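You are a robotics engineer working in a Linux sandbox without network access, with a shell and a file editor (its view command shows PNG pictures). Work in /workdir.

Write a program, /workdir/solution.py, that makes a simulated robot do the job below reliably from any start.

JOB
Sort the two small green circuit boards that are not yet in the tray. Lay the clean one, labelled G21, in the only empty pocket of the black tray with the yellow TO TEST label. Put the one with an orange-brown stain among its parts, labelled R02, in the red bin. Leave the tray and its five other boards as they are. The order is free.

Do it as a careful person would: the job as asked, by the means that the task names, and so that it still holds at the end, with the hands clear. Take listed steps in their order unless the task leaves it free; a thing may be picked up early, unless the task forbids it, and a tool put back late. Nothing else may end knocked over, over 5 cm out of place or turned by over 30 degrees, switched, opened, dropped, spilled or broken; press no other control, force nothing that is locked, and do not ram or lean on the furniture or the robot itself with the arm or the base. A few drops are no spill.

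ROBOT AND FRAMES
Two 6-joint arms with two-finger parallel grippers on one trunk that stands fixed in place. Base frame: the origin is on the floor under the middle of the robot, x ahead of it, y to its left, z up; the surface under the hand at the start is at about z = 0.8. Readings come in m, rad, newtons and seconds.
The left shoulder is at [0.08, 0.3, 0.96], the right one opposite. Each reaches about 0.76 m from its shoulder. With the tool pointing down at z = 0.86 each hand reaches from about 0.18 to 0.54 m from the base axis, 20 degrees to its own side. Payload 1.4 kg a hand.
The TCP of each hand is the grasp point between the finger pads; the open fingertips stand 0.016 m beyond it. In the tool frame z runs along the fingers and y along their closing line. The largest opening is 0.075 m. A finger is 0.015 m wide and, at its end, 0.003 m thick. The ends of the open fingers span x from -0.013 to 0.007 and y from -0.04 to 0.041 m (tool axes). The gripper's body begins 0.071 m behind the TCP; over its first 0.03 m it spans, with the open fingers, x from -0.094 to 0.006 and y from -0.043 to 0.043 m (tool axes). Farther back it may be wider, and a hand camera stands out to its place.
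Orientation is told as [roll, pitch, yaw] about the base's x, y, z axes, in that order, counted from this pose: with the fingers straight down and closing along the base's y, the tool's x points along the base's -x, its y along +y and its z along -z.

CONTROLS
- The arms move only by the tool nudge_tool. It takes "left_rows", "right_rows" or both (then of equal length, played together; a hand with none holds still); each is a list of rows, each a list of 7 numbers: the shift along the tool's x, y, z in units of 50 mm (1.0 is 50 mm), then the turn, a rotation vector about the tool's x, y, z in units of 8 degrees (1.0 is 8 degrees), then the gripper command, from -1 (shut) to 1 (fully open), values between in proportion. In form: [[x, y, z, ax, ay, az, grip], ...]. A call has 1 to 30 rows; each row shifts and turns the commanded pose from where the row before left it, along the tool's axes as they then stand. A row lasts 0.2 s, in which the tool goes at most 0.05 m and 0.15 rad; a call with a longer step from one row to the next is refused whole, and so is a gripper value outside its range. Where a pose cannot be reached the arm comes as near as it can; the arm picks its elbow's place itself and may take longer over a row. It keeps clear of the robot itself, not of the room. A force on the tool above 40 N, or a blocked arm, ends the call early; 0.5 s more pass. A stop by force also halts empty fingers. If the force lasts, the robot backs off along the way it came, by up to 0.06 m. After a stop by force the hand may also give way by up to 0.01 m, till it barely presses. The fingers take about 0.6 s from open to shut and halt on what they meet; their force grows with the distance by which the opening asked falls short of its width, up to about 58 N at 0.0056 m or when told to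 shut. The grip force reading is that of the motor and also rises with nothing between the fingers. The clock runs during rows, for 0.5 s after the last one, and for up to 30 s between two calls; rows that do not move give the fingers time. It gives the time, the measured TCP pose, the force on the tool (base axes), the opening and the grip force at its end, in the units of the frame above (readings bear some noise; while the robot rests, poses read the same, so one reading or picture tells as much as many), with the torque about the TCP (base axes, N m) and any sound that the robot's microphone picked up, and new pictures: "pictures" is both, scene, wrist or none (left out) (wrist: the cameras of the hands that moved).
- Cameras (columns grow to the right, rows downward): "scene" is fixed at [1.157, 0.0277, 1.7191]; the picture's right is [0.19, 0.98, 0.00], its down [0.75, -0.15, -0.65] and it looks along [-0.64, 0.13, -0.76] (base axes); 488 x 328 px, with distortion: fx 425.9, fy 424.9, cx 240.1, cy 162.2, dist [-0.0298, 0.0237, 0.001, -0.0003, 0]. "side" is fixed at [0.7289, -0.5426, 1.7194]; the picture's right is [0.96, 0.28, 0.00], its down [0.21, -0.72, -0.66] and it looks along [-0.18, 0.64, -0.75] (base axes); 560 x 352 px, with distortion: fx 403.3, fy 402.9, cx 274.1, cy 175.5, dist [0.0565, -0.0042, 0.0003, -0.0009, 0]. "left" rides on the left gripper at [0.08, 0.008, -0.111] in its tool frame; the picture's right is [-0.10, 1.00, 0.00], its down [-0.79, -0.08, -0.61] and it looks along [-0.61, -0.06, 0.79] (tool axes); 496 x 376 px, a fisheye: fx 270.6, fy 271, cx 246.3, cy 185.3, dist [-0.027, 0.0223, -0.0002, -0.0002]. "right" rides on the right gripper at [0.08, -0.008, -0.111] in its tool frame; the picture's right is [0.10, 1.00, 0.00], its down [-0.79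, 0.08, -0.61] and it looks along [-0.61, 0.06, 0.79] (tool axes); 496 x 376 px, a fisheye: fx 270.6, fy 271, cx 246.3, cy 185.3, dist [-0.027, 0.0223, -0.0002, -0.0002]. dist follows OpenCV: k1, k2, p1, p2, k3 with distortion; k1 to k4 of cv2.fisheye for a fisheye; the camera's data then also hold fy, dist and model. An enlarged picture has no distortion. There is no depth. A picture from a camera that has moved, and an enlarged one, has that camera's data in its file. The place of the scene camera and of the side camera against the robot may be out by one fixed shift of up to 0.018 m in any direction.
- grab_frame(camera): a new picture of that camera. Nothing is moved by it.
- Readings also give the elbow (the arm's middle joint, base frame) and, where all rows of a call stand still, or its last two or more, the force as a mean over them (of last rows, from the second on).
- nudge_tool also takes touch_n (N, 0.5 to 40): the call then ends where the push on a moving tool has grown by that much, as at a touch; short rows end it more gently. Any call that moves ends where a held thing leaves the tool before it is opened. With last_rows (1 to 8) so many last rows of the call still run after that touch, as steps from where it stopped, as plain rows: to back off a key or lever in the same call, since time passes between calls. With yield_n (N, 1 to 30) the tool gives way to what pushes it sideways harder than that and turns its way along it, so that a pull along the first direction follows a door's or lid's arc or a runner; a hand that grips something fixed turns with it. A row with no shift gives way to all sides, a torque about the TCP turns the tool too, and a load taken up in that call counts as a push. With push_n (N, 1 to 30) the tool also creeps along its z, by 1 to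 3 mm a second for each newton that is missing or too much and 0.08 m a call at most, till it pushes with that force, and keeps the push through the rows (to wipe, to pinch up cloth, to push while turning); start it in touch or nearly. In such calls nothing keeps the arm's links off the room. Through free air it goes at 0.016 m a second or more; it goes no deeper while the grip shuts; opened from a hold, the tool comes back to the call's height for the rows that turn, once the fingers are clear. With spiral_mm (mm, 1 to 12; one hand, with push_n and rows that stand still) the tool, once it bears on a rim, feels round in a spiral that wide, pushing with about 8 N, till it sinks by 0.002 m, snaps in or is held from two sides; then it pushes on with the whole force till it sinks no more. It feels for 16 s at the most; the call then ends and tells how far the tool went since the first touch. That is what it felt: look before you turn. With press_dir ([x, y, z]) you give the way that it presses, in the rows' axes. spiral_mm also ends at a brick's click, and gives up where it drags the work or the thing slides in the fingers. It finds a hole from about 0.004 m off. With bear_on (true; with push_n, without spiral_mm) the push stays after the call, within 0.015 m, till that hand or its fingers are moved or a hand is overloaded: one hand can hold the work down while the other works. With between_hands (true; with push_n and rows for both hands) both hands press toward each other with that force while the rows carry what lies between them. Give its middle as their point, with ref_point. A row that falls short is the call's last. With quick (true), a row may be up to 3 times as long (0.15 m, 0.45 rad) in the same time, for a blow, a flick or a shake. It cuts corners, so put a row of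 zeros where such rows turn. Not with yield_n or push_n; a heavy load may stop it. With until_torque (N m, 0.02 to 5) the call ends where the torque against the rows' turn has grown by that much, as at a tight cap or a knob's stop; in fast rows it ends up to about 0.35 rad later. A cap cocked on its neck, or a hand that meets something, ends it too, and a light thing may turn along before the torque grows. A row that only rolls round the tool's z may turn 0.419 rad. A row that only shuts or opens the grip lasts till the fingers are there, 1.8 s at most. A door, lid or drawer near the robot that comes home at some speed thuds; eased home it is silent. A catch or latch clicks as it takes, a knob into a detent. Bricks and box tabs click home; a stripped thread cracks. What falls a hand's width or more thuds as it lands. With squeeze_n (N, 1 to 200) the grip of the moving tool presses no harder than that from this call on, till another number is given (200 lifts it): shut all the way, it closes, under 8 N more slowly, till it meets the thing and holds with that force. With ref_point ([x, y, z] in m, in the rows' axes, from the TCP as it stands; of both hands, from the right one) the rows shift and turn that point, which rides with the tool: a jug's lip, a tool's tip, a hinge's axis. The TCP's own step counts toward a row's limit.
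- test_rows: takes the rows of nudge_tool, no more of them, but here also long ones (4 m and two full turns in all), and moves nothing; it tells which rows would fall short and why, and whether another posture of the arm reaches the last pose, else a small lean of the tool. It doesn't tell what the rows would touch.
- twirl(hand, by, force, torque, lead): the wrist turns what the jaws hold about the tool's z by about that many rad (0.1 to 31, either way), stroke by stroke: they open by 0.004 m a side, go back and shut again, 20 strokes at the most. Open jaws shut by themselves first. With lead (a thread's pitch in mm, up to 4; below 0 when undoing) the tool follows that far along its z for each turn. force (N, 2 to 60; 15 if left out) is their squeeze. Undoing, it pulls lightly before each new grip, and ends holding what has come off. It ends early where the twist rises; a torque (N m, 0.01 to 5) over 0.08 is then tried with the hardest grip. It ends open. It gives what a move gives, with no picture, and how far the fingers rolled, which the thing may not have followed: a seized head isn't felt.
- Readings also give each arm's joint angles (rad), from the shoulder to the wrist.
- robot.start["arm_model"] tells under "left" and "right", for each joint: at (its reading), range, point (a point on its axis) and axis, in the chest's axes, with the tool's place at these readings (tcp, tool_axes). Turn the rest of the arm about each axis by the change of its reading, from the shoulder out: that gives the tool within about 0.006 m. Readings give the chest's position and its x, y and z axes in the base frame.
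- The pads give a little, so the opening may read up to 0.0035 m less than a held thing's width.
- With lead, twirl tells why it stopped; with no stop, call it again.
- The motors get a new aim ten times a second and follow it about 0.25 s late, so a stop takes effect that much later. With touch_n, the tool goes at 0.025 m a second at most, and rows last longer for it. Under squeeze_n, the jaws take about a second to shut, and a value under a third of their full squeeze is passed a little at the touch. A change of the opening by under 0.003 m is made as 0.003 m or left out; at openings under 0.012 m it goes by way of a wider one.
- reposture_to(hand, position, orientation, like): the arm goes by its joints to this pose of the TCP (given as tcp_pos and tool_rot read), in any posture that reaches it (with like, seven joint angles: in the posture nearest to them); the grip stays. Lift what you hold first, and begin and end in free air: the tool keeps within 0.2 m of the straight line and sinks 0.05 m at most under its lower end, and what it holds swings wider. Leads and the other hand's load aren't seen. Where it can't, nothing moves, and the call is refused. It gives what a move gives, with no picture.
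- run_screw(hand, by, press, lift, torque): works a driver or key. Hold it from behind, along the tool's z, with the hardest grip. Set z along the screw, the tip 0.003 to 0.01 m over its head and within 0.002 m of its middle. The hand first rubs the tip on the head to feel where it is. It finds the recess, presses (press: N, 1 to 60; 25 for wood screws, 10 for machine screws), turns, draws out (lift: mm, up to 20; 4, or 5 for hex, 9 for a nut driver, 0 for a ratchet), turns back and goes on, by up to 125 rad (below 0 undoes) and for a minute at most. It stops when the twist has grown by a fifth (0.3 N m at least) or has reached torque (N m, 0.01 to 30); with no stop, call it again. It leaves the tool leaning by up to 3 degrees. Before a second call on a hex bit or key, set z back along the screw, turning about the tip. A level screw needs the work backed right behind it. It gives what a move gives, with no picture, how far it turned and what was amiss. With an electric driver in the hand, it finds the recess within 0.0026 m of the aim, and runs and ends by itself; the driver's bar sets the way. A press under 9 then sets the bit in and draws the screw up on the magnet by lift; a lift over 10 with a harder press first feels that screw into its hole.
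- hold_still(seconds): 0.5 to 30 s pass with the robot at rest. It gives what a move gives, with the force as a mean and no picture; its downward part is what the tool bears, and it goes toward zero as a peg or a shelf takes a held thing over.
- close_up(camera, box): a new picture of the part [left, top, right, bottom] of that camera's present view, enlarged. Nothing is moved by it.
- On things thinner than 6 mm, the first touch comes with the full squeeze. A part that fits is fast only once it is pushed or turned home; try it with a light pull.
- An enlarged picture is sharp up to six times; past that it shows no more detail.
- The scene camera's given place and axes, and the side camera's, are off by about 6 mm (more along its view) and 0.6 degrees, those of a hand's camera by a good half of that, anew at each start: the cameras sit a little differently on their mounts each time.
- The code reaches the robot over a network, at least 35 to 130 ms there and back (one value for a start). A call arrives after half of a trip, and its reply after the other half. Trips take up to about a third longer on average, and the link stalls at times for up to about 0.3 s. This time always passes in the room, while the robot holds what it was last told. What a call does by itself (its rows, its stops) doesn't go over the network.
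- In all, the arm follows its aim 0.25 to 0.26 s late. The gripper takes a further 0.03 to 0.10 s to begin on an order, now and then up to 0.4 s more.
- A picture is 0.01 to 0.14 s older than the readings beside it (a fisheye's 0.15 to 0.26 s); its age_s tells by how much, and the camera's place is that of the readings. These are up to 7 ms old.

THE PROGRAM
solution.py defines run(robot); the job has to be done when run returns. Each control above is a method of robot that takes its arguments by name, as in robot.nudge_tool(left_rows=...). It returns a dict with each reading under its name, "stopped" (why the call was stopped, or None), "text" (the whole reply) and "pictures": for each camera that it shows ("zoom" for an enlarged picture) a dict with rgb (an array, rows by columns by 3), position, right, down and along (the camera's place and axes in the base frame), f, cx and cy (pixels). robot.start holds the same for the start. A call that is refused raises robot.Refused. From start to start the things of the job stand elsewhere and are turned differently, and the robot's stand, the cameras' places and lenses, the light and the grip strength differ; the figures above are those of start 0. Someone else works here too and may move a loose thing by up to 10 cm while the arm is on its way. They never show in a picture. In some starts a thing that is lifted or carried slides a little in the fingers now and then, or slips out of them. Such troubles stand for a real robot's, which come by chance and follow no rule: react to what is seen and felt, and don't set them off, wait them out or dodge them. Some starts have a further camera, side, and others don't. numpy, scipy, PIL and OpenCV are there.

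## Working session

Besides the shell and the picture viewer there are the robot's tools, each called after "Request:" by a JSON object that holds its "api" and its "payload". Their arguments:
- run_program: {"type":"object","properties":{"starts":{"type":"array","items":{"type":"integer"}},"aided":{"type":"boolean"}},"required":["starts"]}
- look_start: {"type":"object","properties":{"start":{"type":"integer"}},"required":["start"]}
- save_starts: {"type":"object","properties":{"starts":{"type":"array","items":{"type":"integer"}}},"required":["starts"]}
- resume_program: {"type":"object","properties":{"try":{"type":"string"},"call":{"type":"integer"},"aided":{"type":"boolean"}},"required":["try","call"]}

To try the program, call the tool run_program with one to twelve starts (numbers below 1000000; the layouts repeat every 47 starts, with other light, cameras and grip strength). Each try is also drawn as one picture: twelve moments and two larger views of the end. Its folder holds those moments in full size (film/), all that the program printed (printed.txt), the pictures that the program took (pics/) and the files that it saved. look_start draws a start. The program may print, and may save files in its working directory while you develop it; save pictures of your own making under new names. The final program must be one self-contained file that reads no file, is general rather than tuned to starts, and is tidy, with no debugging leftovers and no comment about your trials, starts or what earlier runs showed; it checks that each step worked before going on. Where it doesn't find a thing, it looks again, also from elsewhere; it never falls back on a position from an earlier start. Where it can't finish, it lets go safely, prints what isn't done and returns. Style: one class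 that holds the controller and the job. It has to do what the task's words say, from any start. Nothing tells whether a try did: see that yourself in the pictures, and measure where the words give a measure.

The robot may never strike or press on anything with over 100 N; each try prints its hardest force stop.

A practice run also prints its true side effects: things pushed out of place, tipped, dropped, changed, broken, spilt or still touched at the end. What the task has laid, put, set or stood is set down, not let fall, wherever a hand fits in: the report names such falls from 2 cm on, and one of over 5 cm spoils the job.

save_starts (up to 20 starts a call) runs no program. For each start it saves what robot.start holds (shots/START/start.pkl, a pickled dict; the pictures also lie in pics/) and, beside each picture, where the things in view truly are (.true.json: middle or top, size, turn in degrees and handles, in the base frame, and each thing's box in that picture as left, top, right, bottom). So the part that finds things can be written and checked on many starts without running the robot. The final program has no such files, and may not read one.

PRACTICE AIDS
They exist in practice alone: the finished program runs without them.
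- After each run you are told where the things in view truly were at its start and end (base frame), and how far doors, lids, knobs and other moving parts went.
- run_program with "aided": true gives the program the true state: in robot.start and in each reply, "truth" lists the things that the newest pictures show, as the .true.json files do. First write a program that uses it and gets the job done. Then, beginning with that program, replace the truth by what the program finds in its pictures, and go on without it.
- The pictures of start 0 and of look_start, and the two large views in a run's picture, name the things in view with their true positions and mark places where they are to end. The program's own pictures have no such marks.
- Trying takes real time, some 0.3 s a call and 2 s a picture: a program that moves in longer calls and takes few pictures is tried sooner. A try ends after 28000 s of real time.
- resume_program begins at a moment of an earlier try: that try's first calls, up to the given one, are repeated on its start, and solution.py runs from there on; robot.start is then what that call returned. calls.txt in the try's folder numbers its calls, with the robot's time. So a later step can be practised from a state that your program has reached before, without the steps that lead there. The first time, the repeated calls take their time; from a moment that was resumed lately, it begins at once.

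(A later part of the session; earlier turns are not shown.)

```bash
cd /workdir; sed -n 830,1300p dev/sol.py
```

```text
        def cost(q, tools):
            board = tools @ load
            inside = (BIN_HALF - np.abs(placed(inv(frame) @ board, CORNERS)[..., :2])).min((1, 2))
            apart, height = self.clearance(hand, lifted(q, np.linspace(0, BIN_SWING, 6)[:, None]),
                                           self.gap(hand) + LET_GO, load, BENCH + BIN_FLOOR)
            return ((board[:, 2, 3] - BENCH) / 0.012 + (tilt(board) / 0.7) ** 2 + lack(inside, 0.024, 0.004)
                    + lack(apart.min(0), 0.018, 0.003) + lack(height.min((0, 2)), 0.003, 0.002))

        q = self.best_posture(hand, frame[:3, 3] + (0, 0, 0.08), 0.04, cost)
        board = links(hand, q)[2] @ load
        note('release', z=board[2, 3] - BENCH - BIN_FLOOR - FOOT, tilt=np.degrees(tilt(board)), apart=self.clearance(hand, lifted(q, np.linspace(0, BIN_SWING, 12)), self.gap(hand) + LET_GO, load)[0].min(), inside=(BIN_HALF - np.abs(placed(inv(frame) @ board, CORNERS)[..., :2])).min())  #DBG
        if (np.abs((inv(frame) @ board)[:2, 3]) > BIN_HALF - 0.035).any():
            raise RuntimeError('the bin is out of reach')
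        return q

    # ------------------------------------------------------------ seeing

    def eye(self, camera):
        """Where the camera is, corrected by what has been learnt of its mounting."""
        if camera in HANDS:
            return self.tool(camera) @ pose(self.correction[camera]) @ self.mount[camera]
        return pose(self.correction[camera]) @ camera_pose(self.lenses[camera])

    def picture(self, camera, centre=None, radius=0.075):
        """A new picture, of the whole view or enlarged round the centre."""
        if centre is None:
            raw = self.robot.grab_frame(camera=camera)['pictures'][camera]
        else:
            lens = dict(self.lenses[camera], pose=self.eye(camera))
            size = np.array(lens['rgb'].shape[1::-1])
            pixel, half = project(lens, centre), max(radius * lens['f'] / norm(centre - lens['pose'][:3, 3]), 20)
            corners = np.r_[np.clip(pixel - half, 0, size - 30), np.clip(pixel + half, 30, size)]
            raw = self.robot.close_up(camera=camera, box=corners.astype(int).tolist())['pictures']['zoom']
        grey = np.sqrt(raw['rgb'].astype(np.float32).mean(2))
        picture = dict(raw, pose=self.eye(camera), grey=grey, smooth=cv2.GaussianBlur(grey, (0, 0), .8),
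                       hidden=np.zeros(grey.shape, np.uint8))
        if camera in HANDS:
            picture['tool'] = camera_pose(raw) @ inv(self.mount[camera])
            picture['pose'] = picture['tool'] @ pose(self.correction[camera]) @ self.mount[camera]
            picture = behind_fingers(picture, picture['tool'], self.gap(camera))
        return picture

    def look_out(self, hand):
        """A picture by the hand's camera; the fingers in it tell how that camera sits on its mount."""
        picture = self.picture(hand)
        shift, share = fit_fingers(picture, self.gap(hand))
        note('fingers', hand=hand, share=share, correction=(self.correction[hand] - shift) * 1e3)  #DBG
        if share > max(self.trust[hand], 0.45):
            self.correction[hand] -= shift
            self.trust[hand] = share
            picture['pose'] = picture['tool'] @ pose(self.correction[hand]) @ self.mount[hand]
        return picture

    def look_down(self, hand, centre, half):
        """Hold the hand's camera high over a patch of the bench and take a picture."""
        self.park(other(hand))
        points = np.array([(centre[0] + i * half, centre[1] + j * half, SEAT) for i in (-1, 0, 1) for j in (-1, 0, 1)])
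        self.travel(hand, self.viewpoint(hand, points, 0.03, 0.2 + half, SKYLINE),
                    SKYLINE if self.tool(hand)[2, 3] > SKYLINE else BENCH)
        return self.look_out(hand)

    def survey(self):
        """Take in the bench through the fixed cameras, with the arms out of the way."""
        for hand in HANDS:
            self.park(hand)
        self.overview = {camera: self.picture(camera) for camera in self.fixed}
        self.bins = {camera: fit for camera, fit in zip(self.fixed, map(fit_bin, self.overview.values())) if fit} or self.bins
        for spot in () if self.bins else SCAN:
            hand = 'left' if spot[1] >= 0 else 'right'
            fit = fit_bin(self.look_down(hand, spot, 0.1))
            if fit:
                self.bins = {hand: fit}
                break

    def sightings(self, camera, picture, plane, half, wanted):
        """The boards in the picture that pass the test, each confirmed in an enlarged picture."""
        for score, guess in search_boards(picture, plane, half, cell=2.5 * MM, count=9):
            if score > 0.58 and wanted(picture, guess):
                close = self.picture(camera, guess[:3, 3])
                board = find_board(close, guess, 0.012, 18)
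                if board is not None:
                    yield close, board

    def levelled(self, picture, board):
        """Undo the error in the hand's attitude that makes a level thing appear tilted."""
        turn = np.cross(board[:3, 2], (0, 0, 1))
        return moved(picture['tool'], np.r_[0, 0, 0, turn]) @ inv(picture['tool']) @ board

    def find_tray(self):
        """Find the tray by its five boards, and with them the empty pocket."""
        seen = [onto_height(picture, board, SEAT)[:2, 3] for picture in self.overview.values()
                for score, board in search_boards(picture, *WORKSPACE, cell=2.5 * MM, count=9)
                if score > 0.75 and lies_in_tray(picture, board)]
        spots = [np.mean(seen, 0)] * bool(seen) + list(SCAN[::-1])
        for _ in range(len(spots) + 2):
            if not spots:
                break
            spot = spots.pop(0)
            hand = 'right' if spot[1] < 0.1 else 'left'
            picture = self.look_down(hand, spot, 0.1)
            boards = [board for _, board in self.sightings(hand, picture, pose((*spot, SEAT)), (.2, .2), lies_in_tray)]
            layout = tray_layout(boards)
            note('tray', spot=spot, n=len(boards), layout=layout and layout[0], cell=layout and layout[1])  #DBG
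            if layout:
                self.tray, self.empty_cell = level(self.levelled(picture, layout[0]), SEAT), layout[1]
                note('tray', tray=self.tray, z=self.levelled(picture, layout[0])[2, 3], error=against('small board tray', self.tray))  #DBG
                self.front = min(self.front, self.tray[0, 3] - TRAY_HALF[0] + 0.04)
                return
            if boards:
                spots.insert(0, np.mean([board[:2, 3] for board in boards], 0))
        raise RuntimeError('the tray with its five boards is not to be seen')

    def belongs_to_tray(self, board):
        return self.tray is not None and any(near(level(board, SEAT), self.tray @ pose(cell), 0.028, 15)
                                             for i, cell in enumerate(CELLS) if i != self.empty_cell)

    def spot_from_afar(self, camera, picture, stained):
        """Where a fixed camera sees the stained or the clean board on the bench, or None."""
        def wanted(view, board):
            return not lies_in_tray(view, board) and (stain_strength(view, board) > (0.03 if stained else 0.08)) == stained

        for close, board in self.sightings(camera, picture, *WORKSPACE, wanted):
            note('afar', camera=camera, stain=stain_strength(close, board))  #DBG
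            if (stain_strength(close, board) > STAIN) == stained:
                return onto_height(close, board, BENCH + FOOT + (0 if stained else 3 * MM))
        return None

    def locate(self, stained):
        """Find the stained or the clean board, and correct the fixed cameras by where it truly lies."""
        self.survey()
        rough = {camera: self.spot_from_afar(camera, picture, stained) for camera, picture in self.overview.items()}
        rough = {camera: board for camera, board in rough.items() if board is not None}
        spots = [(np.mean([board[:2, 3] for board in rough.values()], 0), 0.035)] if rough else []
        spots += [(self.last_seen[stained][:2, 3], 0.06)] if stained in self.last_seen else []
        for spot, half in spots + [(spot, 0.1) for spot in SCAN]:
            hand = 'left' if spot[1] > (-0.1 if stained else 0.03) else 'right'
            picture = self.look_down(hand, spot, half)
            for close, board in self.sightings(hand, picture, pose((*spot, BENCH + 0.015)), (.18, .18),
                                               lambda _, guess: not self.belongs_to_tray(guess)):
                note('close', stain=stain_strength(close, board), board=board)  #DBG
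                if (stain_strength(close, board) > STAIN) == stained:
                    if tilt(board) < np.radians(8):
                        board = self.levelled(close, board)
                        self.anchor(rough, board, stained)
                    note('located', board=board, error=against('circuit board', board), bin=against('reject bin', self.bin()[0]))  #DBG
                    self.last_seen[stained] = board
                    return board
        raise RuntimeError('the board is not to be seen')

    def anchor(self, rough, board, stained):
        """Shift the fixed cameras so that they see the board where the hand's camera does."""
        for camera, seen in rough.items():
            again = find_board(self.picture(camera, seen[:3, 3]), seen, 0.012, 9)
            if again is not None and near(level(board, seen[2, 3]), seen, 0.07, 8):
                shift = pose((*(board - seen)[:2, 3], 0))
                note('anchor', camera=camera, shift=shift[:2, 3] * 1e3)  #DBG
                self.correction[camera] += shift[:3, 3]
                self.trust[camera] = 1
                self.overview[camera]['pose'] = self.eye(camera)
                if camera in self.bins:
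                    self.bins[camera] = (shift @ self.bins[camera][0], self.bins[camera][1])

    def see_board(self, hand, guess, distance=0.015):
        """The board close to the hand, as that hand's camera sees it."""
        picture = self.picture(hand, guess[:3, 3], 0.06 + distance)
        board = find_board(picture, guess, distance, 12)
        if board is None:
            raise RuntimeError('the board is not where it was')
        return self.tool(hand) @ inv(picture['tool']) @ board

    def bin_has_moved(self):
        changed = False
        for camera in [camera for camera in self.fixed if camera in self.bins]:
            fit = fit_bin(self.picture(camera), self.bins[camera][0])
            if fit:
                self.bins, changed = {camera: fit}, True
        return changed

    def bin_holds_board(self):
        frame = self.bin()[0]
        for camera in self.fixed + ['left']:
            if camera in HANDS:
                self.look_down(camera, frame[:2, 3], 0.05)
            picture = self.picture(camera, frame[:3, 3] + (0, 0, BIN_TOP / 2), 0.17)
            area = green_area(picture, self.bins[camera][0] if camera in self.bins else frame)
            note('green', camera=camera, area=area * 1e6)  #DBG
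            if area > 5e-4:
                return True
        return False

    def read_pocket(self, picture, tray):
        """The tray's pose in the picture of the watching hand, from the boards in its filled cells."""
        filled = {i: find_board(picture, tray @ pose(cell), 0.025, 9) for i, cell in enumerate(CELLS)
                  if i != self.empty_cell and within(picture, project(picture, placed(tray, [cell])))}
        filled = {i: board for i, board in filled.items() if board is not None}
        if len(filled) < 2:
            self.tray = None if self.load['right'] is None else self.tray
            raise RuntimeError('the tray is not where it was')
        tray = tray_pose(filled)
        note('cells', rest={i: ((inv(tray) @ b)[:3, 3] - CELLS[i]) * 1e3 for i, b in filled.items()})  #DBG
        return tray

    # ------------------------------------------------------------ handling

    def pick(self, hand, board, grip):
        """Bring the fingers round the board by sight, close them, and lift it."""
        self.park(other(hand))
        self.set_jaws(hand, grip.opening)
        self.travel(hand, joints(hand, raised(board @ grip.pose, HOVER))[0])
        if self.trust[hand] < 0.8:
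            self.look_out(hand)
        board = self.see_board(hand, board, 0.03)
        slack = (grip.opening - grip.width) / 2
        down = False
        for _ in range(8):
            if self.grip_costs(hand, level(board, board[2, 3])[None], [grip])[0, 0] == np.inf and not down:
                note('tight')  #DBG
            error = step_between(board @ grip.pose, self.tool(hand))
            aside = np.abs(error[:3] @ (board @ grip.pose)[:3, :2] * (0, 1)).max(), norm(error[:2])
            height = error[:3] @ board[:3, 2]
            note('pick', error=error, height=height * 1e3, true=true_board(self.tool(hand)))  #DBG
            centred = aside[0] < slack - 0.003 and aside[1] < 0.006 and norm(error[3:]) < np.radians(4)
            if down and centred and (height < 0.001 or down > 2 and height < 0.003):
                break
            if centred and height < 0.016:
                self.rise(hand, -height - (0.004 if not down else 0.002))
                down += 1
            else:
                if down:
                    self.rise(hand, 0.014)
                self.settle(hand, raised(board @ grip.pose, 0.011))
                down = 0
            board = self.see_board(hand, board)
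        else:
            raise RuntimeError('the fingers do not come to lie round the board')
        self.set_jaws(hand, 0)
        note('closed', gap=self.gap(hand) * 1e3, force=self.state[hand + '_grasp_force'])  #DBG
        if not -0.004 < self.gap(hand) - grip.width < 0.005:
            raise RuntimeError('the fingers missed the board')
        self.grip[hand], self.load[hand] = grip, inv(self.tool(hand)) @ board
        self.rise(hand, HOVER - 0.005)
        self.check_load(hand)

    def check_load(self, hand):
        """Measure how the board lies in the fingers."""
        board = self.see_board(hand, self.tool(hand) @ self.load[hand])
        self.load[hand] = inv(self.tool(hand)) @ board
        note('load', off=step_between(np.eye(4), self.grip[hand].pose @ self.load[hand]), gap=self.gap(hand) * 1e3)  #DBG

    def let_go(self, hand, play=LET_GO):
        self.load[hand] = None
        self.set_jaws(hand, self.gap(hand) + play)

    def lay_down(self, hand, place):
        """Set the held board down on the bench."""
        self.travel(hand, joints(hand, raised(place @ inv(self.load[hand]), HOVER))[0])
        self.check_load(hand)
        self.settle(hand, raised(place @ inv(self.load[hand]), 0.012), 3)
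        self.rise(hand, -0.016)
        self.let_go(hand)
        self.rise(hand, HOVER)

    def watch_pocket(self):
        """Put the left hand's camera where it sees the pocket and the boards next to it."""
        pocket = self.pocket()
        chips = np.concatenate([placed(raised(pocket, height), np.c_[CHIPS[:, :2], CHIPS[:, 4]]) for height in (0, HOVER)])
        neighbours = placed(self.tray, [cell for i, cell in enumerate(CELLS) if i != self.empty_cell])
        neighbours = neighbours[np.argsort(norm(neighbours - pocket[:3, 3], axis=1))[:3]]
        sizes = np.r_[[0.012] * len(chips), [0.035] * 3]
        self.travel('left', self.viewpoint('left', np.r_[chips, neighbours], sizes, 0.22, BENCH + 0.06))

    def insert(self):
        """Lower the board into the pocket step by step, as the left hand's camera guides it, and let go."""
        hand = 'right'
        self.travel(hand, joints(hand, raised(self.pocket() @ inv(self.load[hand]), HOVER))[0])
        self.check_load(hand)
        self.watch_pocket()
        tray, cell = self.tray, pose(CELLS[self.empty_cell])
        pocket_to_hand = inv(self.pocket())
        for _ in range(30):
            picture = self.picture('left', placed(tray, [CELLS[self.empty_cell] * .6])[0], 0.13)
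            tray = self.read_pocket(picture, tray)
            guess = tray @ cell @ pocket_to_hand @ self.tool(hand)
            board = find_board(behind_fingers(picture, guess, self.gap(hand), 5), guess @ self.load[hand], 0.02, 12)
            if board is None:
                raise RuntimeError('the held board is not to be seen over the pocket')
            offset = inv(tray @ cell) @ board
            pocket_to_hand = offset @ inv(self.tool(hand) @ self.load[hand])
            corners = placed(offset, CORNERS) - CORNERS
            astray, lowest, highest = np.abs(corners[:, :2]).max(), corners[:, 2].min(), corners[:, 2].max()
            note('insert', offset=step_between(np.eye(4), offset), astray=astray * 1e3, low=lowest * 1e3, high=highest * 1e3, true=true_board(self.tool(hand), 'feed tray free pocket'))  #DBG
            if astray < 3.2 * MM and lowest < 1.2 * MM and highest < 4 * MM:
                break
            if lowest > 0.035:
                height = 0.025 if astray < 0.008 else HOVER - 0.005
            elif astray < (1.6 if lowest > 0.006 else 2.8) * MM and highest - lowest < 4 * MM:
                height = max(offset[2, 3] - 0.006, -0.001) if lowest < 0.014 else 0.011
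            else:
                height = 0.011
            self.settle(hand, inv(pocket_to_hand) @ pose((0, 0, height)) @ inv(self.load[hand]), 4 if height > 0.008 else 2)
        else:
            raise RuntimeError('the board does not go into the pocket')
        self.let_go(hand, 0.008)
        self.rise(hand, HOVER)
        return tray

    def is_seated(self, tray):
        """Whether the left hand's camera sees the board lie flat in the pocket."""
        picture = self.picture('left', placed(tray, [CELLS[self.empty_cell] * .6])[0], 0.13)
        pocket = self.read_pocket(picture, tray) @ pose(CELLS[self.empty_cell])
        board = find_board(picture, pocket, 0.015, 12)
        if board is None:
            return False
        corners = np.abs(placed(inv(pocket) @ board, CORNERS) - CORNERS)
        note('seated', offset=step_between(np.eye(4), inv(pocket) @ board), worst=corners.max(0) * 1e3)  #DBG
        return corners[:, :2].max() < 4.5 * MM and corners[:, 2].max() < 3 * MM

    def clear_hands(self):
        """Set down whatever is held, and take both hands away."""
        for hand in HANDS:
            if self.load[hand] is not None:
                self.park(other(hand))
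                places, cost = self.free_places(self.tool(hand) @ self.load[hand])
                cost += self.grip_costs(hand, places, [self.grip[hand]])[:, 0]
                self.lay_down(hand, places[cost.argmin()])
        for hand in HANDS:
            if self.opening[hand] == 0:
                self.let_go(hand)
            if self.tool(hand)[2, 3] < SEAT + HOVER:
                self.rise(hand, HOVER)
            self.park(hand)
            if self.opening[hand] < WIDEST:
                self.set_jaws(hand, WIDEST)

    # ------------------------------------------------------------ the job

    def discard_stained(self):
        """One go at putting the stained board in the bin; tells whether it is there."""
        if True in self.last_seen and self.bin_holds_board():
            return True
        board = self.locate(True)
        self.front = min(self.front, board[0, 3])
        costs = self.grip_costs('left', board[None], GRIPS)[0]
        note('grip', cost=costs.min(), grip=describe(GRIPS[costs.argmin()]))  #DBG
        if costs.min() == np.inf:
            raise RuntimeError('no grip reaches the stained board')
        self.pick('left', board, GRIPS[costs.argmin()])
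        for _ in range(3):
            posture = self.release_posture('left')
            self.travel('left', lifted(posture, BIN_SWING))
            if not self.bin_has_moved():
                break
        self.follow('left', [posture])
        note('released', true=true_board(self.tool('left'), 'reject bin'), lead=step_between(self.tool('left'), self.command['left']))  #DBG
        self.let_go('left')
        self.follow('left', [lifted(posture, BIN_SWING)])
        self.clear_hands()
        return self.bin_holds_board()

    def seat_clean(self):
        """One go at the clean board: into the pocket, or to where it can be gripped for that; tells whether it is in."""
        board = self.locate(False)
        if near(level(board, SEAT), self.pocket(), 0.015, 10):
            self.park('right')
            self.watch_pocket()
            if self.is_seated(self.tray):
                return True
        hand, grip, place = self.plan_clean(board)
        self.pick(hand, board, grip)
        if place is not None:
            self.lay_down(hand, place)
            return False
        return self.is_seated(self.insert())

    def attempt(self, step):
        try:
            return step()
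        except (RuntimeError, self.robot.Refused) as trouble:
            print(f'Trouble: {trouble}.')
            return False

    def work_on(self, stained):
        self.stained = stained
        if self.tray is None:
            self.survey()
            self.find_tray()
        return self.discard_stained() if stained else self.seat_clean()

    def run(self):
        for hand in HANDS:
            self.attempt(lambda: self.follow(hand, [lifted(self.posture(hand), 0.3)]))
        for stained, job in ((True, 'The stained board is not in the red bin.'),
                             (False, 'The clean board is not in its pocket.')):
            for _ in range(8):
                done = self.attempt(lambda: self.work_on(stained))
                self.attempt(self.clear_hands)
                if done:
                    break
            else:
                print('Not done:', job)


def run(robot):
    BoardSorter(robot).run()
```

```bash
cd /workdir; cat dev/tail.py; cat dev/build.py
```

```text
import pickle as _pickle, time as _time, traceback as _tb
_LOG=[]; _NOTES=open('notes.txt','w'); _TRUTH={}; _T0=_time.time()
def _fmt(v):
    if isinstance(v,np.ndarray) and v.shape==(4,4): return '<%.4f %.4f %.4f y%.1f t%.1f>'%(*v[:3,3],np.degrees(heading(v)),np.degrees(tilt(v)))
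    if isinstance(v,np.ndarray) and v.shape==(6,): return '(%.1f %.1f %.1f|%.1f %.1f %.1f)'%(*v[:3]*1e3,*np.degrees(v[3:]))
    if isinstance(v,np.ndarray): return '['+' '.join('%.3g'%x for x in v.ravel())+']'
    if isinstance(v,(float,np.floating)): return '%.3g'%v
    if isinstance(v,dict): return '{'+' '.join(f'{k}:{_fmt(x)}' for k,x in v.items())+'}'
    if isinstance(v,(list,tuple)): return '['+' '.join(map(_fmt,v))+']'
    return str(v)
def note(tag,**k):
    if 'q' in k: k['q']=list(np.round(k['q'],2))
    _NOTES.write(f'{len(_LOG):3d} {tag} '+' '.join(f'{a}={_fmt(b)}' for a,b in k.items() if b is not None)+'\n'); _NOTES.flush()
def describe(g): return ('speaker' if g.width<.03 else 'edge%.0f:'%(placed(g.pose,[[0,0,.016]])[0,1]*100))+'%+d lean %d'%(round(np.degrees(heading(g.pose@about('y',g.lean)@about('x',np.pi)))),round(np.degrees(g.lean)))
def _things(name): return [pose(t.get('centre',t.get('top')),(0,0,np.radians(t.get('yaw',0)))) for t in _TRUTH.get('now',[]) if t['name']==name]
def against(name,T):
    L=_things(name)
    return step_between(min(L,key=lambda a:norm(a[:2,3]-T[:2,3])),T) if L else None
def true_board(T,rel=None):
    L=[t for t in _TRUTH.get('now',[]) if t['name']=='circuit board']
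    if not L: return None
    t=min(L,key=lambda t:norm(np.array(t['centre'])-T[:3,3])); c=np.array(t['centre'])
    if rel and _things(rel): c=(inv(_things(rel)[0])@np.r_[c,1])[:3]
    return '%s y%s t%s'%((c*1e3).round(1),t['yaw'],t['tilt'])
class _Proxy:
    def __init__(s,r): s._r=r; s.start=r.start; s.Refused=r.Refused; _LOG.append(('start',{},r.start)); _TRUTH['now']=r.start.get('truth') or []
    def __getattr__(s,n):
        def f(**k):
            o=getattr(s._r,n)(**k); _LOG.append((n,k,o))
            if o.get('truth'): _TRUTH['now']=o['truth']
            if 'heard' in o.get('text',''): note('HEARD',text=[l for l in o['text'].split('\n') if 'heard' in l])
            return o
        return f
_print=print
def print(*a):
    note('PRINT',text=' '.join(map(str,a))); _print(len(_LOG),*a)
def run(robot):
    try: BoardSorter(_Proxy(robot)).run()
    except Exception: note('CRASH',text=_tb.format_exc()); raise
    finally:
        _pickle.dump(_LOG,open('log.pkl','wb')); _print('calls',len(_LOG),'pictures',sum(bool(o.get('pictures')) for _,_,o in _LOG),'real %.0f s'%(_time.time()-_T0),'cpu %.0f'%_time.process_time())
import sys,re
src=open('/workdir/dev/sol.py').read()
if len(sys.argv)>1 and sys.argv[1]=='final':
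    src=''.join(l for l in src.splitlines(True) if not l.rstrip().endswith('#DBG'))
else:
    src+='\n\n'+open('/workdir/dev/tail.py').read()
open('/workdir/solution.py','w').write(src); compile(src,'solution.py','exec'); print(len(src.splitlines()),'lines')
```

```bash
cd /workdir; grep -v ' find ' runs/008_start3/notes.txt | cut -c1-260 | sed -n 1,150p
```

```text
  3 travel hand=left way=0 swing=[0 0] room=0.159 cost=0.731
  4 travel hand=right way=1 swing=[0 0] room=0.159 cost=0.734
  7 bin best=0.953 flipped=0.865
  7 bin best=0.922 flipped=0.889
  7 posture cost=0.51 q=[-0.1 0.15 1.52 1.38 1.29 1.73]
  7 travel hand=right way=1 swing=[0 0] room=0.0642 cost=1.76
  9 fingers hand=right share=0.561 correction=[-4.06 -1.2 1.79]
 14 tray spot=[0.454 -0.255] n=5 layout=<0.4409 -0.2436 0.8296 y-179.0 t3.6> cell=4
 14 tray tray=<0.4537 -0.2459 0.8365 y-179.0 t0.0> z=0.832 error=(1.7 4.1 4.5|0.0 0.0 1.0)
 14 travel hand=right way=0 swing=[0 0] room=0.0612 cost=1.76
 17 bin best=0.953 flipped=0.865
 17 bin best=0.921 flipped=0.89
 18 afar camera=scene stain=0.127
 19 afar camera=side stain=0.122
 19 posture cost=0.199 q=[-0.31 -0.03 1.95 0.82 1.03 1.17]
 19 travel hand=left way=1 swing=[0 0] room=0.0347 cost=1.2
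 21 fingers hand=left share=0.985 correction=[5.64 -1.45 -3.45]
 22 close stain=0.139 board=<0.3381 0.2477 0.8066 y-91.8 t1.8>
 23 anchor camera=scene shift=[-0.54 -17.2]
 24 located board=<0.3360 0.2535 0.8062 y-91.8 t0.0> error=(-2.0 -1.5 1.2|-0.0 -0.0 0.2) bin=(-6.7 3.6 -62.0|0.0 0.0 -1.7)
 24 grip cost=0 grip=edge-0:-90 lean 0
 25 travel hand=left way=0 swing=[0 0] room=0.0517 cost=1.05
 27 pick error=(1.7 -0.7 56.8|0.5 -1.8 -0.3) height=56.8 true=[338. 255. 805.] y-92.0 t0
 30 settle n=3 err=(-0.4 -0.1 -0.3|0.1 -0.1 0.1) lead=(-2.9 2.0 -2.9|0.0 0.5 0.1)
 31 pick error=(-0.0 -1.9 10.2|0.0 -0.2 -0.5) height=10.2 true=[338. 255. 805.] y-92.0 t0
 33 pick error=(0.0 -1.4 1.9|0.1 -0.4 -0.4) height=1.82 true=[338. 255. 805.] y-92.0 t0
 35 pick error=(0.1 -1.4 1.8|-0.2 -0.3 -0.5) height=1.79 true=[338. 255. 805.] y-92.0 t0
 37 pick error=(0.2 -1.4 1.6|0.0 -0.4 -0.4) height=1.52 true=[338. 255. 805.] y-92.0 t0
 38 closed gap=55.3 force=19.4
 40 load off=(-0.1 -0.9 -1.0|-0.8 -1.0 0.1) gap=55.3
 40 posture cost=3.72 q=[0.28 1.01 0.88 0.89 1.94 1.01]
 40 release z=0.0285 tilt=28.7 apart=0.0169 inside=0.0333
 40 travel hand=left way=0 swing=[0.35 0] room=0.0241 cost=5.26
 41 HEARD text=[heard: thud]
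 41 PRINT text=Trouble: the board slipped out of the fingers.
 42 travel hand=left way=0 swing=[0 0] room=0.0451 cost=0.925
 45 green camera=scene area=2.74e+03
 47 bin best=0.96 flipped=0.869
 47 bin best=0.925 flipped=0.892
 48 afar camera=scene stain=0.0291
 49 afar camera=side stain=0.0317
 49 posture cost=0.205 q=[0.62 0.61 1.08 1.28 0.97 0.72]
 49 travel hand=right way=0 swing=[0 0] room=0.0349 cost=1.35
 51 fingers hand=right share=0.97 correction=[-4.44 -1.15 2.52]
 52 close stain=0.0335 board=<0.2941 -0.0244 0.8102 y-107.9 t3.3>
 53 anchor camera=scene shift=[4.9 -0.0314]
 54 anchor camera=side shift=[14.3 1.1]
 54 located board=<0.3034 -0.0171 0.8064 y-107.9 t0.0> error=(3.4 -2.1 -1.6|-0.0 0.0 1.1) bin=(2.3 -4.0 -63.0|0.0 0.0 0.1)
 54 plan costs=[1] hand=right grip=speaker+0 lean 0 n=504
 55 travel hand=right way=0 swing=[0 0] room=0.0564 cost=1.13
 57 pick error=(5.3 10.3 54.0|3.8 -2.3 -0.9) height=54.7 true=[300. -15. 808.] y-109.0 t0
 58 settle n=1 err=(-0.0 0.1 -0.5|0.2 -0.0 -0.3) lead=(-3.4 -1.8 -7.0|-0.7 0.0 0.6)
 59 pick error=(-1.3 -2.4 11.2|-0.1 -0.2 0.2) height=11 true=[300. -15. 808.] y-109.0 t0
 61 pick error=(-1.1 -2.0 1.1|-0.0 -0.4 0.2) height=0.991 true=[300. -15. 808.] y-109.0 t0
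 62 closed gap=24 force=18.7
 64 load off=(-2.6 -0.5 -0.9|-0.3 -0.1 -1.1) gap=24
 64 travel hand=right way=0 swing=[0.1 0.17] room=0.0273 cost=1.42
 66 load off=(-2.6 -0.5 -0.9|-0.4 -0.1 -1.0) gap=24
 66 posture cost=1.95 q=[0.73 0.66 1.23 1.2 0.95 1.91]
 66 travel hand=left way=0 swing=[0 0] room=0.0349 cost=1.94
 68 cells rest={0:[0.688 -0.0422 0.119] 2:[-0.813 -0.862 -0.0206] 5:[-0.0203 1.08 -0.525]}
 68 insert offset=(-5.3 -8.1 56.3|-1.7 1.8 -0.2) astray=8.22 low=54.7 high=58.4 true=[-4. -7. 58.] y-180.0 t5
 70 settle n=2 err=(-0.1 0.4 -0.2|0.0 0.1 0.2) lead=(-2.5 -3.0 -3.4|-0.7 0.5 0.3)
 71 cells rest={0:[0.0127 0.0814 -0.115] 2:[-0.321 -0.813 0.36] 5:[0.251 0.8 -0.502]}
 71 insert offset=(0.9 1.2 43.1|-0.2 1.9 -0.0) astray=1.22 low=42.2 high=44.2 true=[ 1.  1. 47.] y-180.0 t3
 75 settle n=3 err=(-2.1 -0.0 -0.2|0.1 0.3 0.0) lead=(-0.5 -0.5 -1.9|0.0 -0.1 0.3)
 76 cells rest={0:[-0.848 -0.031 -0.535] 2:[0.138 -1.1 0.962] 5:[0.661 1.19 -0.629]}
 76 insert offset=(0.9 0.2 26.3|0.3 1.2 0.6) astray=1.31 low=25.5 high=27.1 true=[-1.  1. 28.] y-180.0 t2
 80 settle n=3 err=(0.2 -0.3 1.2|-0.1 -0.2 0.1) lead=(-2.7 -1.9 -0.3|-0.4 0.2 0.0)
 81 cells rest={2:[-0.305 -0.109 -0.137] 5:[0.356 0.056 0.246]}
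 81 insert offset=(1.2 2.7 7.1|-0.1 1.9 0.4) astray=2.97 low=6.16 high=8.07 true=[-1.  2. 11.] y179.0 t1
 84 settle n=3 err=(0.2 0.1 -0.2|0.0 0.1 0.1) lead=(-1.2 1.6 -1.3|0.0 0.5 0.3)
 85 cells rest={2:[-0.494 -0.665 0.0657] 5:[0.495 0.666 -0.197]}
 85 insert offset=(-1.4 -0.3 11.6|0.2 -1.1 -0.9) astray=2.11 low=10.9 high=12.2 true=[-3.  0. 14.] y179.0 t2
 89 settle n=3 err=(2.6 0.6 1.5|0.0 -0.5 -0.0) lead=(0.5 0.8 4.7|-0.3 -1.0 0.6)
 90 PRINT text=Trouble: the tray is not where it was.
 90 travel hand=left way=0 swing=[0 0] room=0.0378 cost=1.94
 91 travel hand=right way=0 swing=[0.25 0] room=0.00474 cost=2.19
 93 load off=(-2.5 -0.4 -0.9|-0.3 0.0 -1.0) gap=24
 96 settle n=2 err=(-0.3 -1.0 0.8|0.1 -0.1 0.1) lead=(-5.4 -1.4 -4.5|-0.2 0.3 0.3)
100 travel hand=right way=0 swing=[0 0] room=0.062 cost=1.65
104 bin best=0.961 flipped=0.868
104 bin best=0.925 flipped=0.892
105 afar camera=scene stain=0.0329
107 posture cost=0.208 q=[0.45 0.46 1.41 0.59 1.41 1.85]
107 travel hand=right way=0 swing=[0 0] room=0.0322 cost=1.88
109 fingers hand=right share=0.939 correction=[-4.47 -1.16 2.5]
110 close stain=0.0334 board=<0.4438 0.0162 0.8008 y119.7 t3.9>
111 anchor camera=scene shift=[4.42 -0.0625]
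111 located board=<0.4570 0.0224 0.7971 y119.7 t0.0> error=(7.0 -1.6 -10.9|-0.0 0.0 0.7) bin=(5.4 -4.3 -63.0|0.0 0.0 -0.7)
111 plan costs=[1.05] hand=right grip=speaker+0 lean 0 n=504
112 travel hand=right way=1 swing=[0 0] room=0.0471 cost=0.665
114 pick error=(12.9 3.4 46.0|1.5 -4.1 -0.7) height=46.7 true=[450.  24. 808.] y119.0 t0
119 settle n=4 err=(0.5 0.5 1.6|0.1 -0.4 -0.0) lead=(-1.4 -0.4 1.5|0.2 -0.4 0.1)
120 pick error=(-3.4 -0.1 9.1|0.1 0.4 0.1) height=8.81 true=[450.  24. 808.] y119.0 t0
122 pick error=(-1.8 0.9 5.0|0.4 -0.2 0.1) height=4.88 true=[450.  24. 808.] y119.0 t0
124 pick error=(-1.8 0.9 0.8|0.6 -0.4 0.1) height=0.669 true=[450.  24. 808.] y119.0 t0
125 closed gap=26.5 force=18.2
127 load off=(-2.1 -0.4 -1.1|-0.3 0.7 -0.3) gap=24
127 travel hand=right way=0 swing=[0.1 0.05] room=0.0273 cost=1.64
128 PRINT text=Trouble: the board slipped out of the fingers.
129 travel hand=right way=0 swing=[0 0] room=0.0427 cost=1.29
133 bin best=0.96 flipped=0.868
133 bin best=0.925 flipped=0.894
134 afar camera=scene stain=0.0318
135 afar camera=side stain=0.0418
135 posture cost=0.207 q=[0.4 0.56 1.24 0.71 1.32 1.74]
135 travel hand=right way=0 swing=[0 0] room=0.0346 cost=1.77
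137 fingers hand=right share=0.924 correction=[-4.47 -1.15 2.61]
138 close stain=0.0339 board=<0.4466 0.0027 0.8023 y121.8 t3.6>
139 anchor camera=scene shift=[-1.18 0.358]
140 anchor camera=side shift=[0.878 1.18]
140 located board=<0.4589 0.0085 0.7981 y121.8 t0.0> error=(5.9 -1.5 -9.9|-0.0 0.0 0.8) bin=(4.4 -3.1 -63.0|0.0 0.0 -0.1)
140 plan costs=[1.27] hand=right grip=speaker+0 lean 10 n=504
141 travel hand=right way=1 swing=[0 0] room=0.0486 cost=0.564
143 pick error=(8.6 4.1 45.4|1.8 -4.0 0.1) height=46 true=[453.  10. 808.] y121.0 t0
148 settle n=4 err=(0.5 0.3 0.6|-0.1 -0.3 0.2) lead=(1.4 1.9 6.9|0.7 -0.6 0.1)
149 pick error=(-2.9 -0.7 9.4|-0.1 0.2 -0.1) height=9.21 true=[453.  10. 808.] y121.0 t0
151 pick error=(1.3 2.4 7.2|0.6 -1.0 -0.1) height=7.35 true=[453.  10. 808.] y121.0 t0
153 pick error=(0.1 1.6 0.8|0.8 -1.0 -0.1) height=0.849 true=[453.  10. 808.] y121.0 t0
154 closed gap=24 force=19.7
156 load off=(-1.9 -0.6 -1.3|-0.2 0.3 -1.6) gap=24
156 travel hand=right way=0 swing=[0.1 0.05] room=0.0273 cost=1.64
157 PRINT text=Trouble: the board slipped out of the fingers.
158 travel hand=right way=0 swing=[0 0] room=0.0462 cost=1.42
162 bin best=0.961 flipped=0.868
162 bin best=0.924 flipped=0.892
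163 afar camera=scene stain=0.0331
165 posture cost=0.201 q=[0.39 0.52 1.3 0.67 1.39 1.81]
165 travel hand=right way=1 swing=[0 0] room=0.0348 cost=1.84
167 fingers hand=right share=0.879 correction=[-4.43 -1.17 2.43]
168 close stain=0.0332 board=<0.4561 -0.0046 0.8011 y114.1 t4.0>
169 anchor camera=scene shift=[1.32 0.505]
169 located board=<0.4695 0.0019 0.7972 y114.1 t0.0> error=(6.5 -1.1 -10.8|-0.0 0.0 1.1) bin=(5.6 -2.4 -63.0|0.0 0.0 -0.6)
169 plan costs=[1.92] hand=right grip=speaker+0 lean 10 n=504
170 travel hand=right way=1 swing=[0 0] room=0.0476 cost=0.64
172 pick error=(8.8 5.5 45.0|1.9 -3.9 -0.1) height=45.6 true=[463.   3. 808.] y113.0 t0
177 settle n=4 err=(0.1 -0.1 2.5|-0.1 -0.1 -0.2) lead=(-0.9 -0.7 3.0|-0.2 0.3 0.0)
178 pick error=(-2.6 -0.1 8.0|-0.1 0.1 0.5) height=7.81 true=[463.   3. 808.] y113.0 t0
180 pick error=(-3.3 -0.6 2.4|-0.0 -0.0 0.4) height=2.18 true=[463.   3. 808.] y113.0 t0
182 pick error=(-4.0 -1.1 1.8|-0.2 0.3 0.4) height=1.5 true=[463.   3. 808.] y113.0 t0
188 settle n=4 err=(0.7 0.4 1.0|0.0 -0.1 -0.0) lead=(1.9 -0.3 1.2|0.1 -0.0 -0.3)
189 pick error=(-0.7 0.9 9.7|-0.1 -0.1 0.2) height=9.67 true=[463.   3. 808.] y113.0 t0
191 pick error=(2.2 2.4 4.6|0.5 -0.9 0.1) height=4.81 true=[463.   3. 808.] y113.0 t0
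193 pick error=(1.8 2.1 0.6|0.6 -1.0 0.2) height=0.719 true=[463.   3. 808.] y113.0 t0
194 closed gap=24 force=18.9
196 load off=(-2.1 -0.6 -1.5|-0.0 0.5 -2.3) gap=24
196 travel hand=right way=0 swing=[0.1 0.05] room=0.0273 cost=1.77
198 load off=(-2.1 -0.6 -1.4|0.1 0.5 -2.4) gap=24
198 posture cost=1.96 q=[0.71 0.7 1.32 1.03 0.89 1.91]
```

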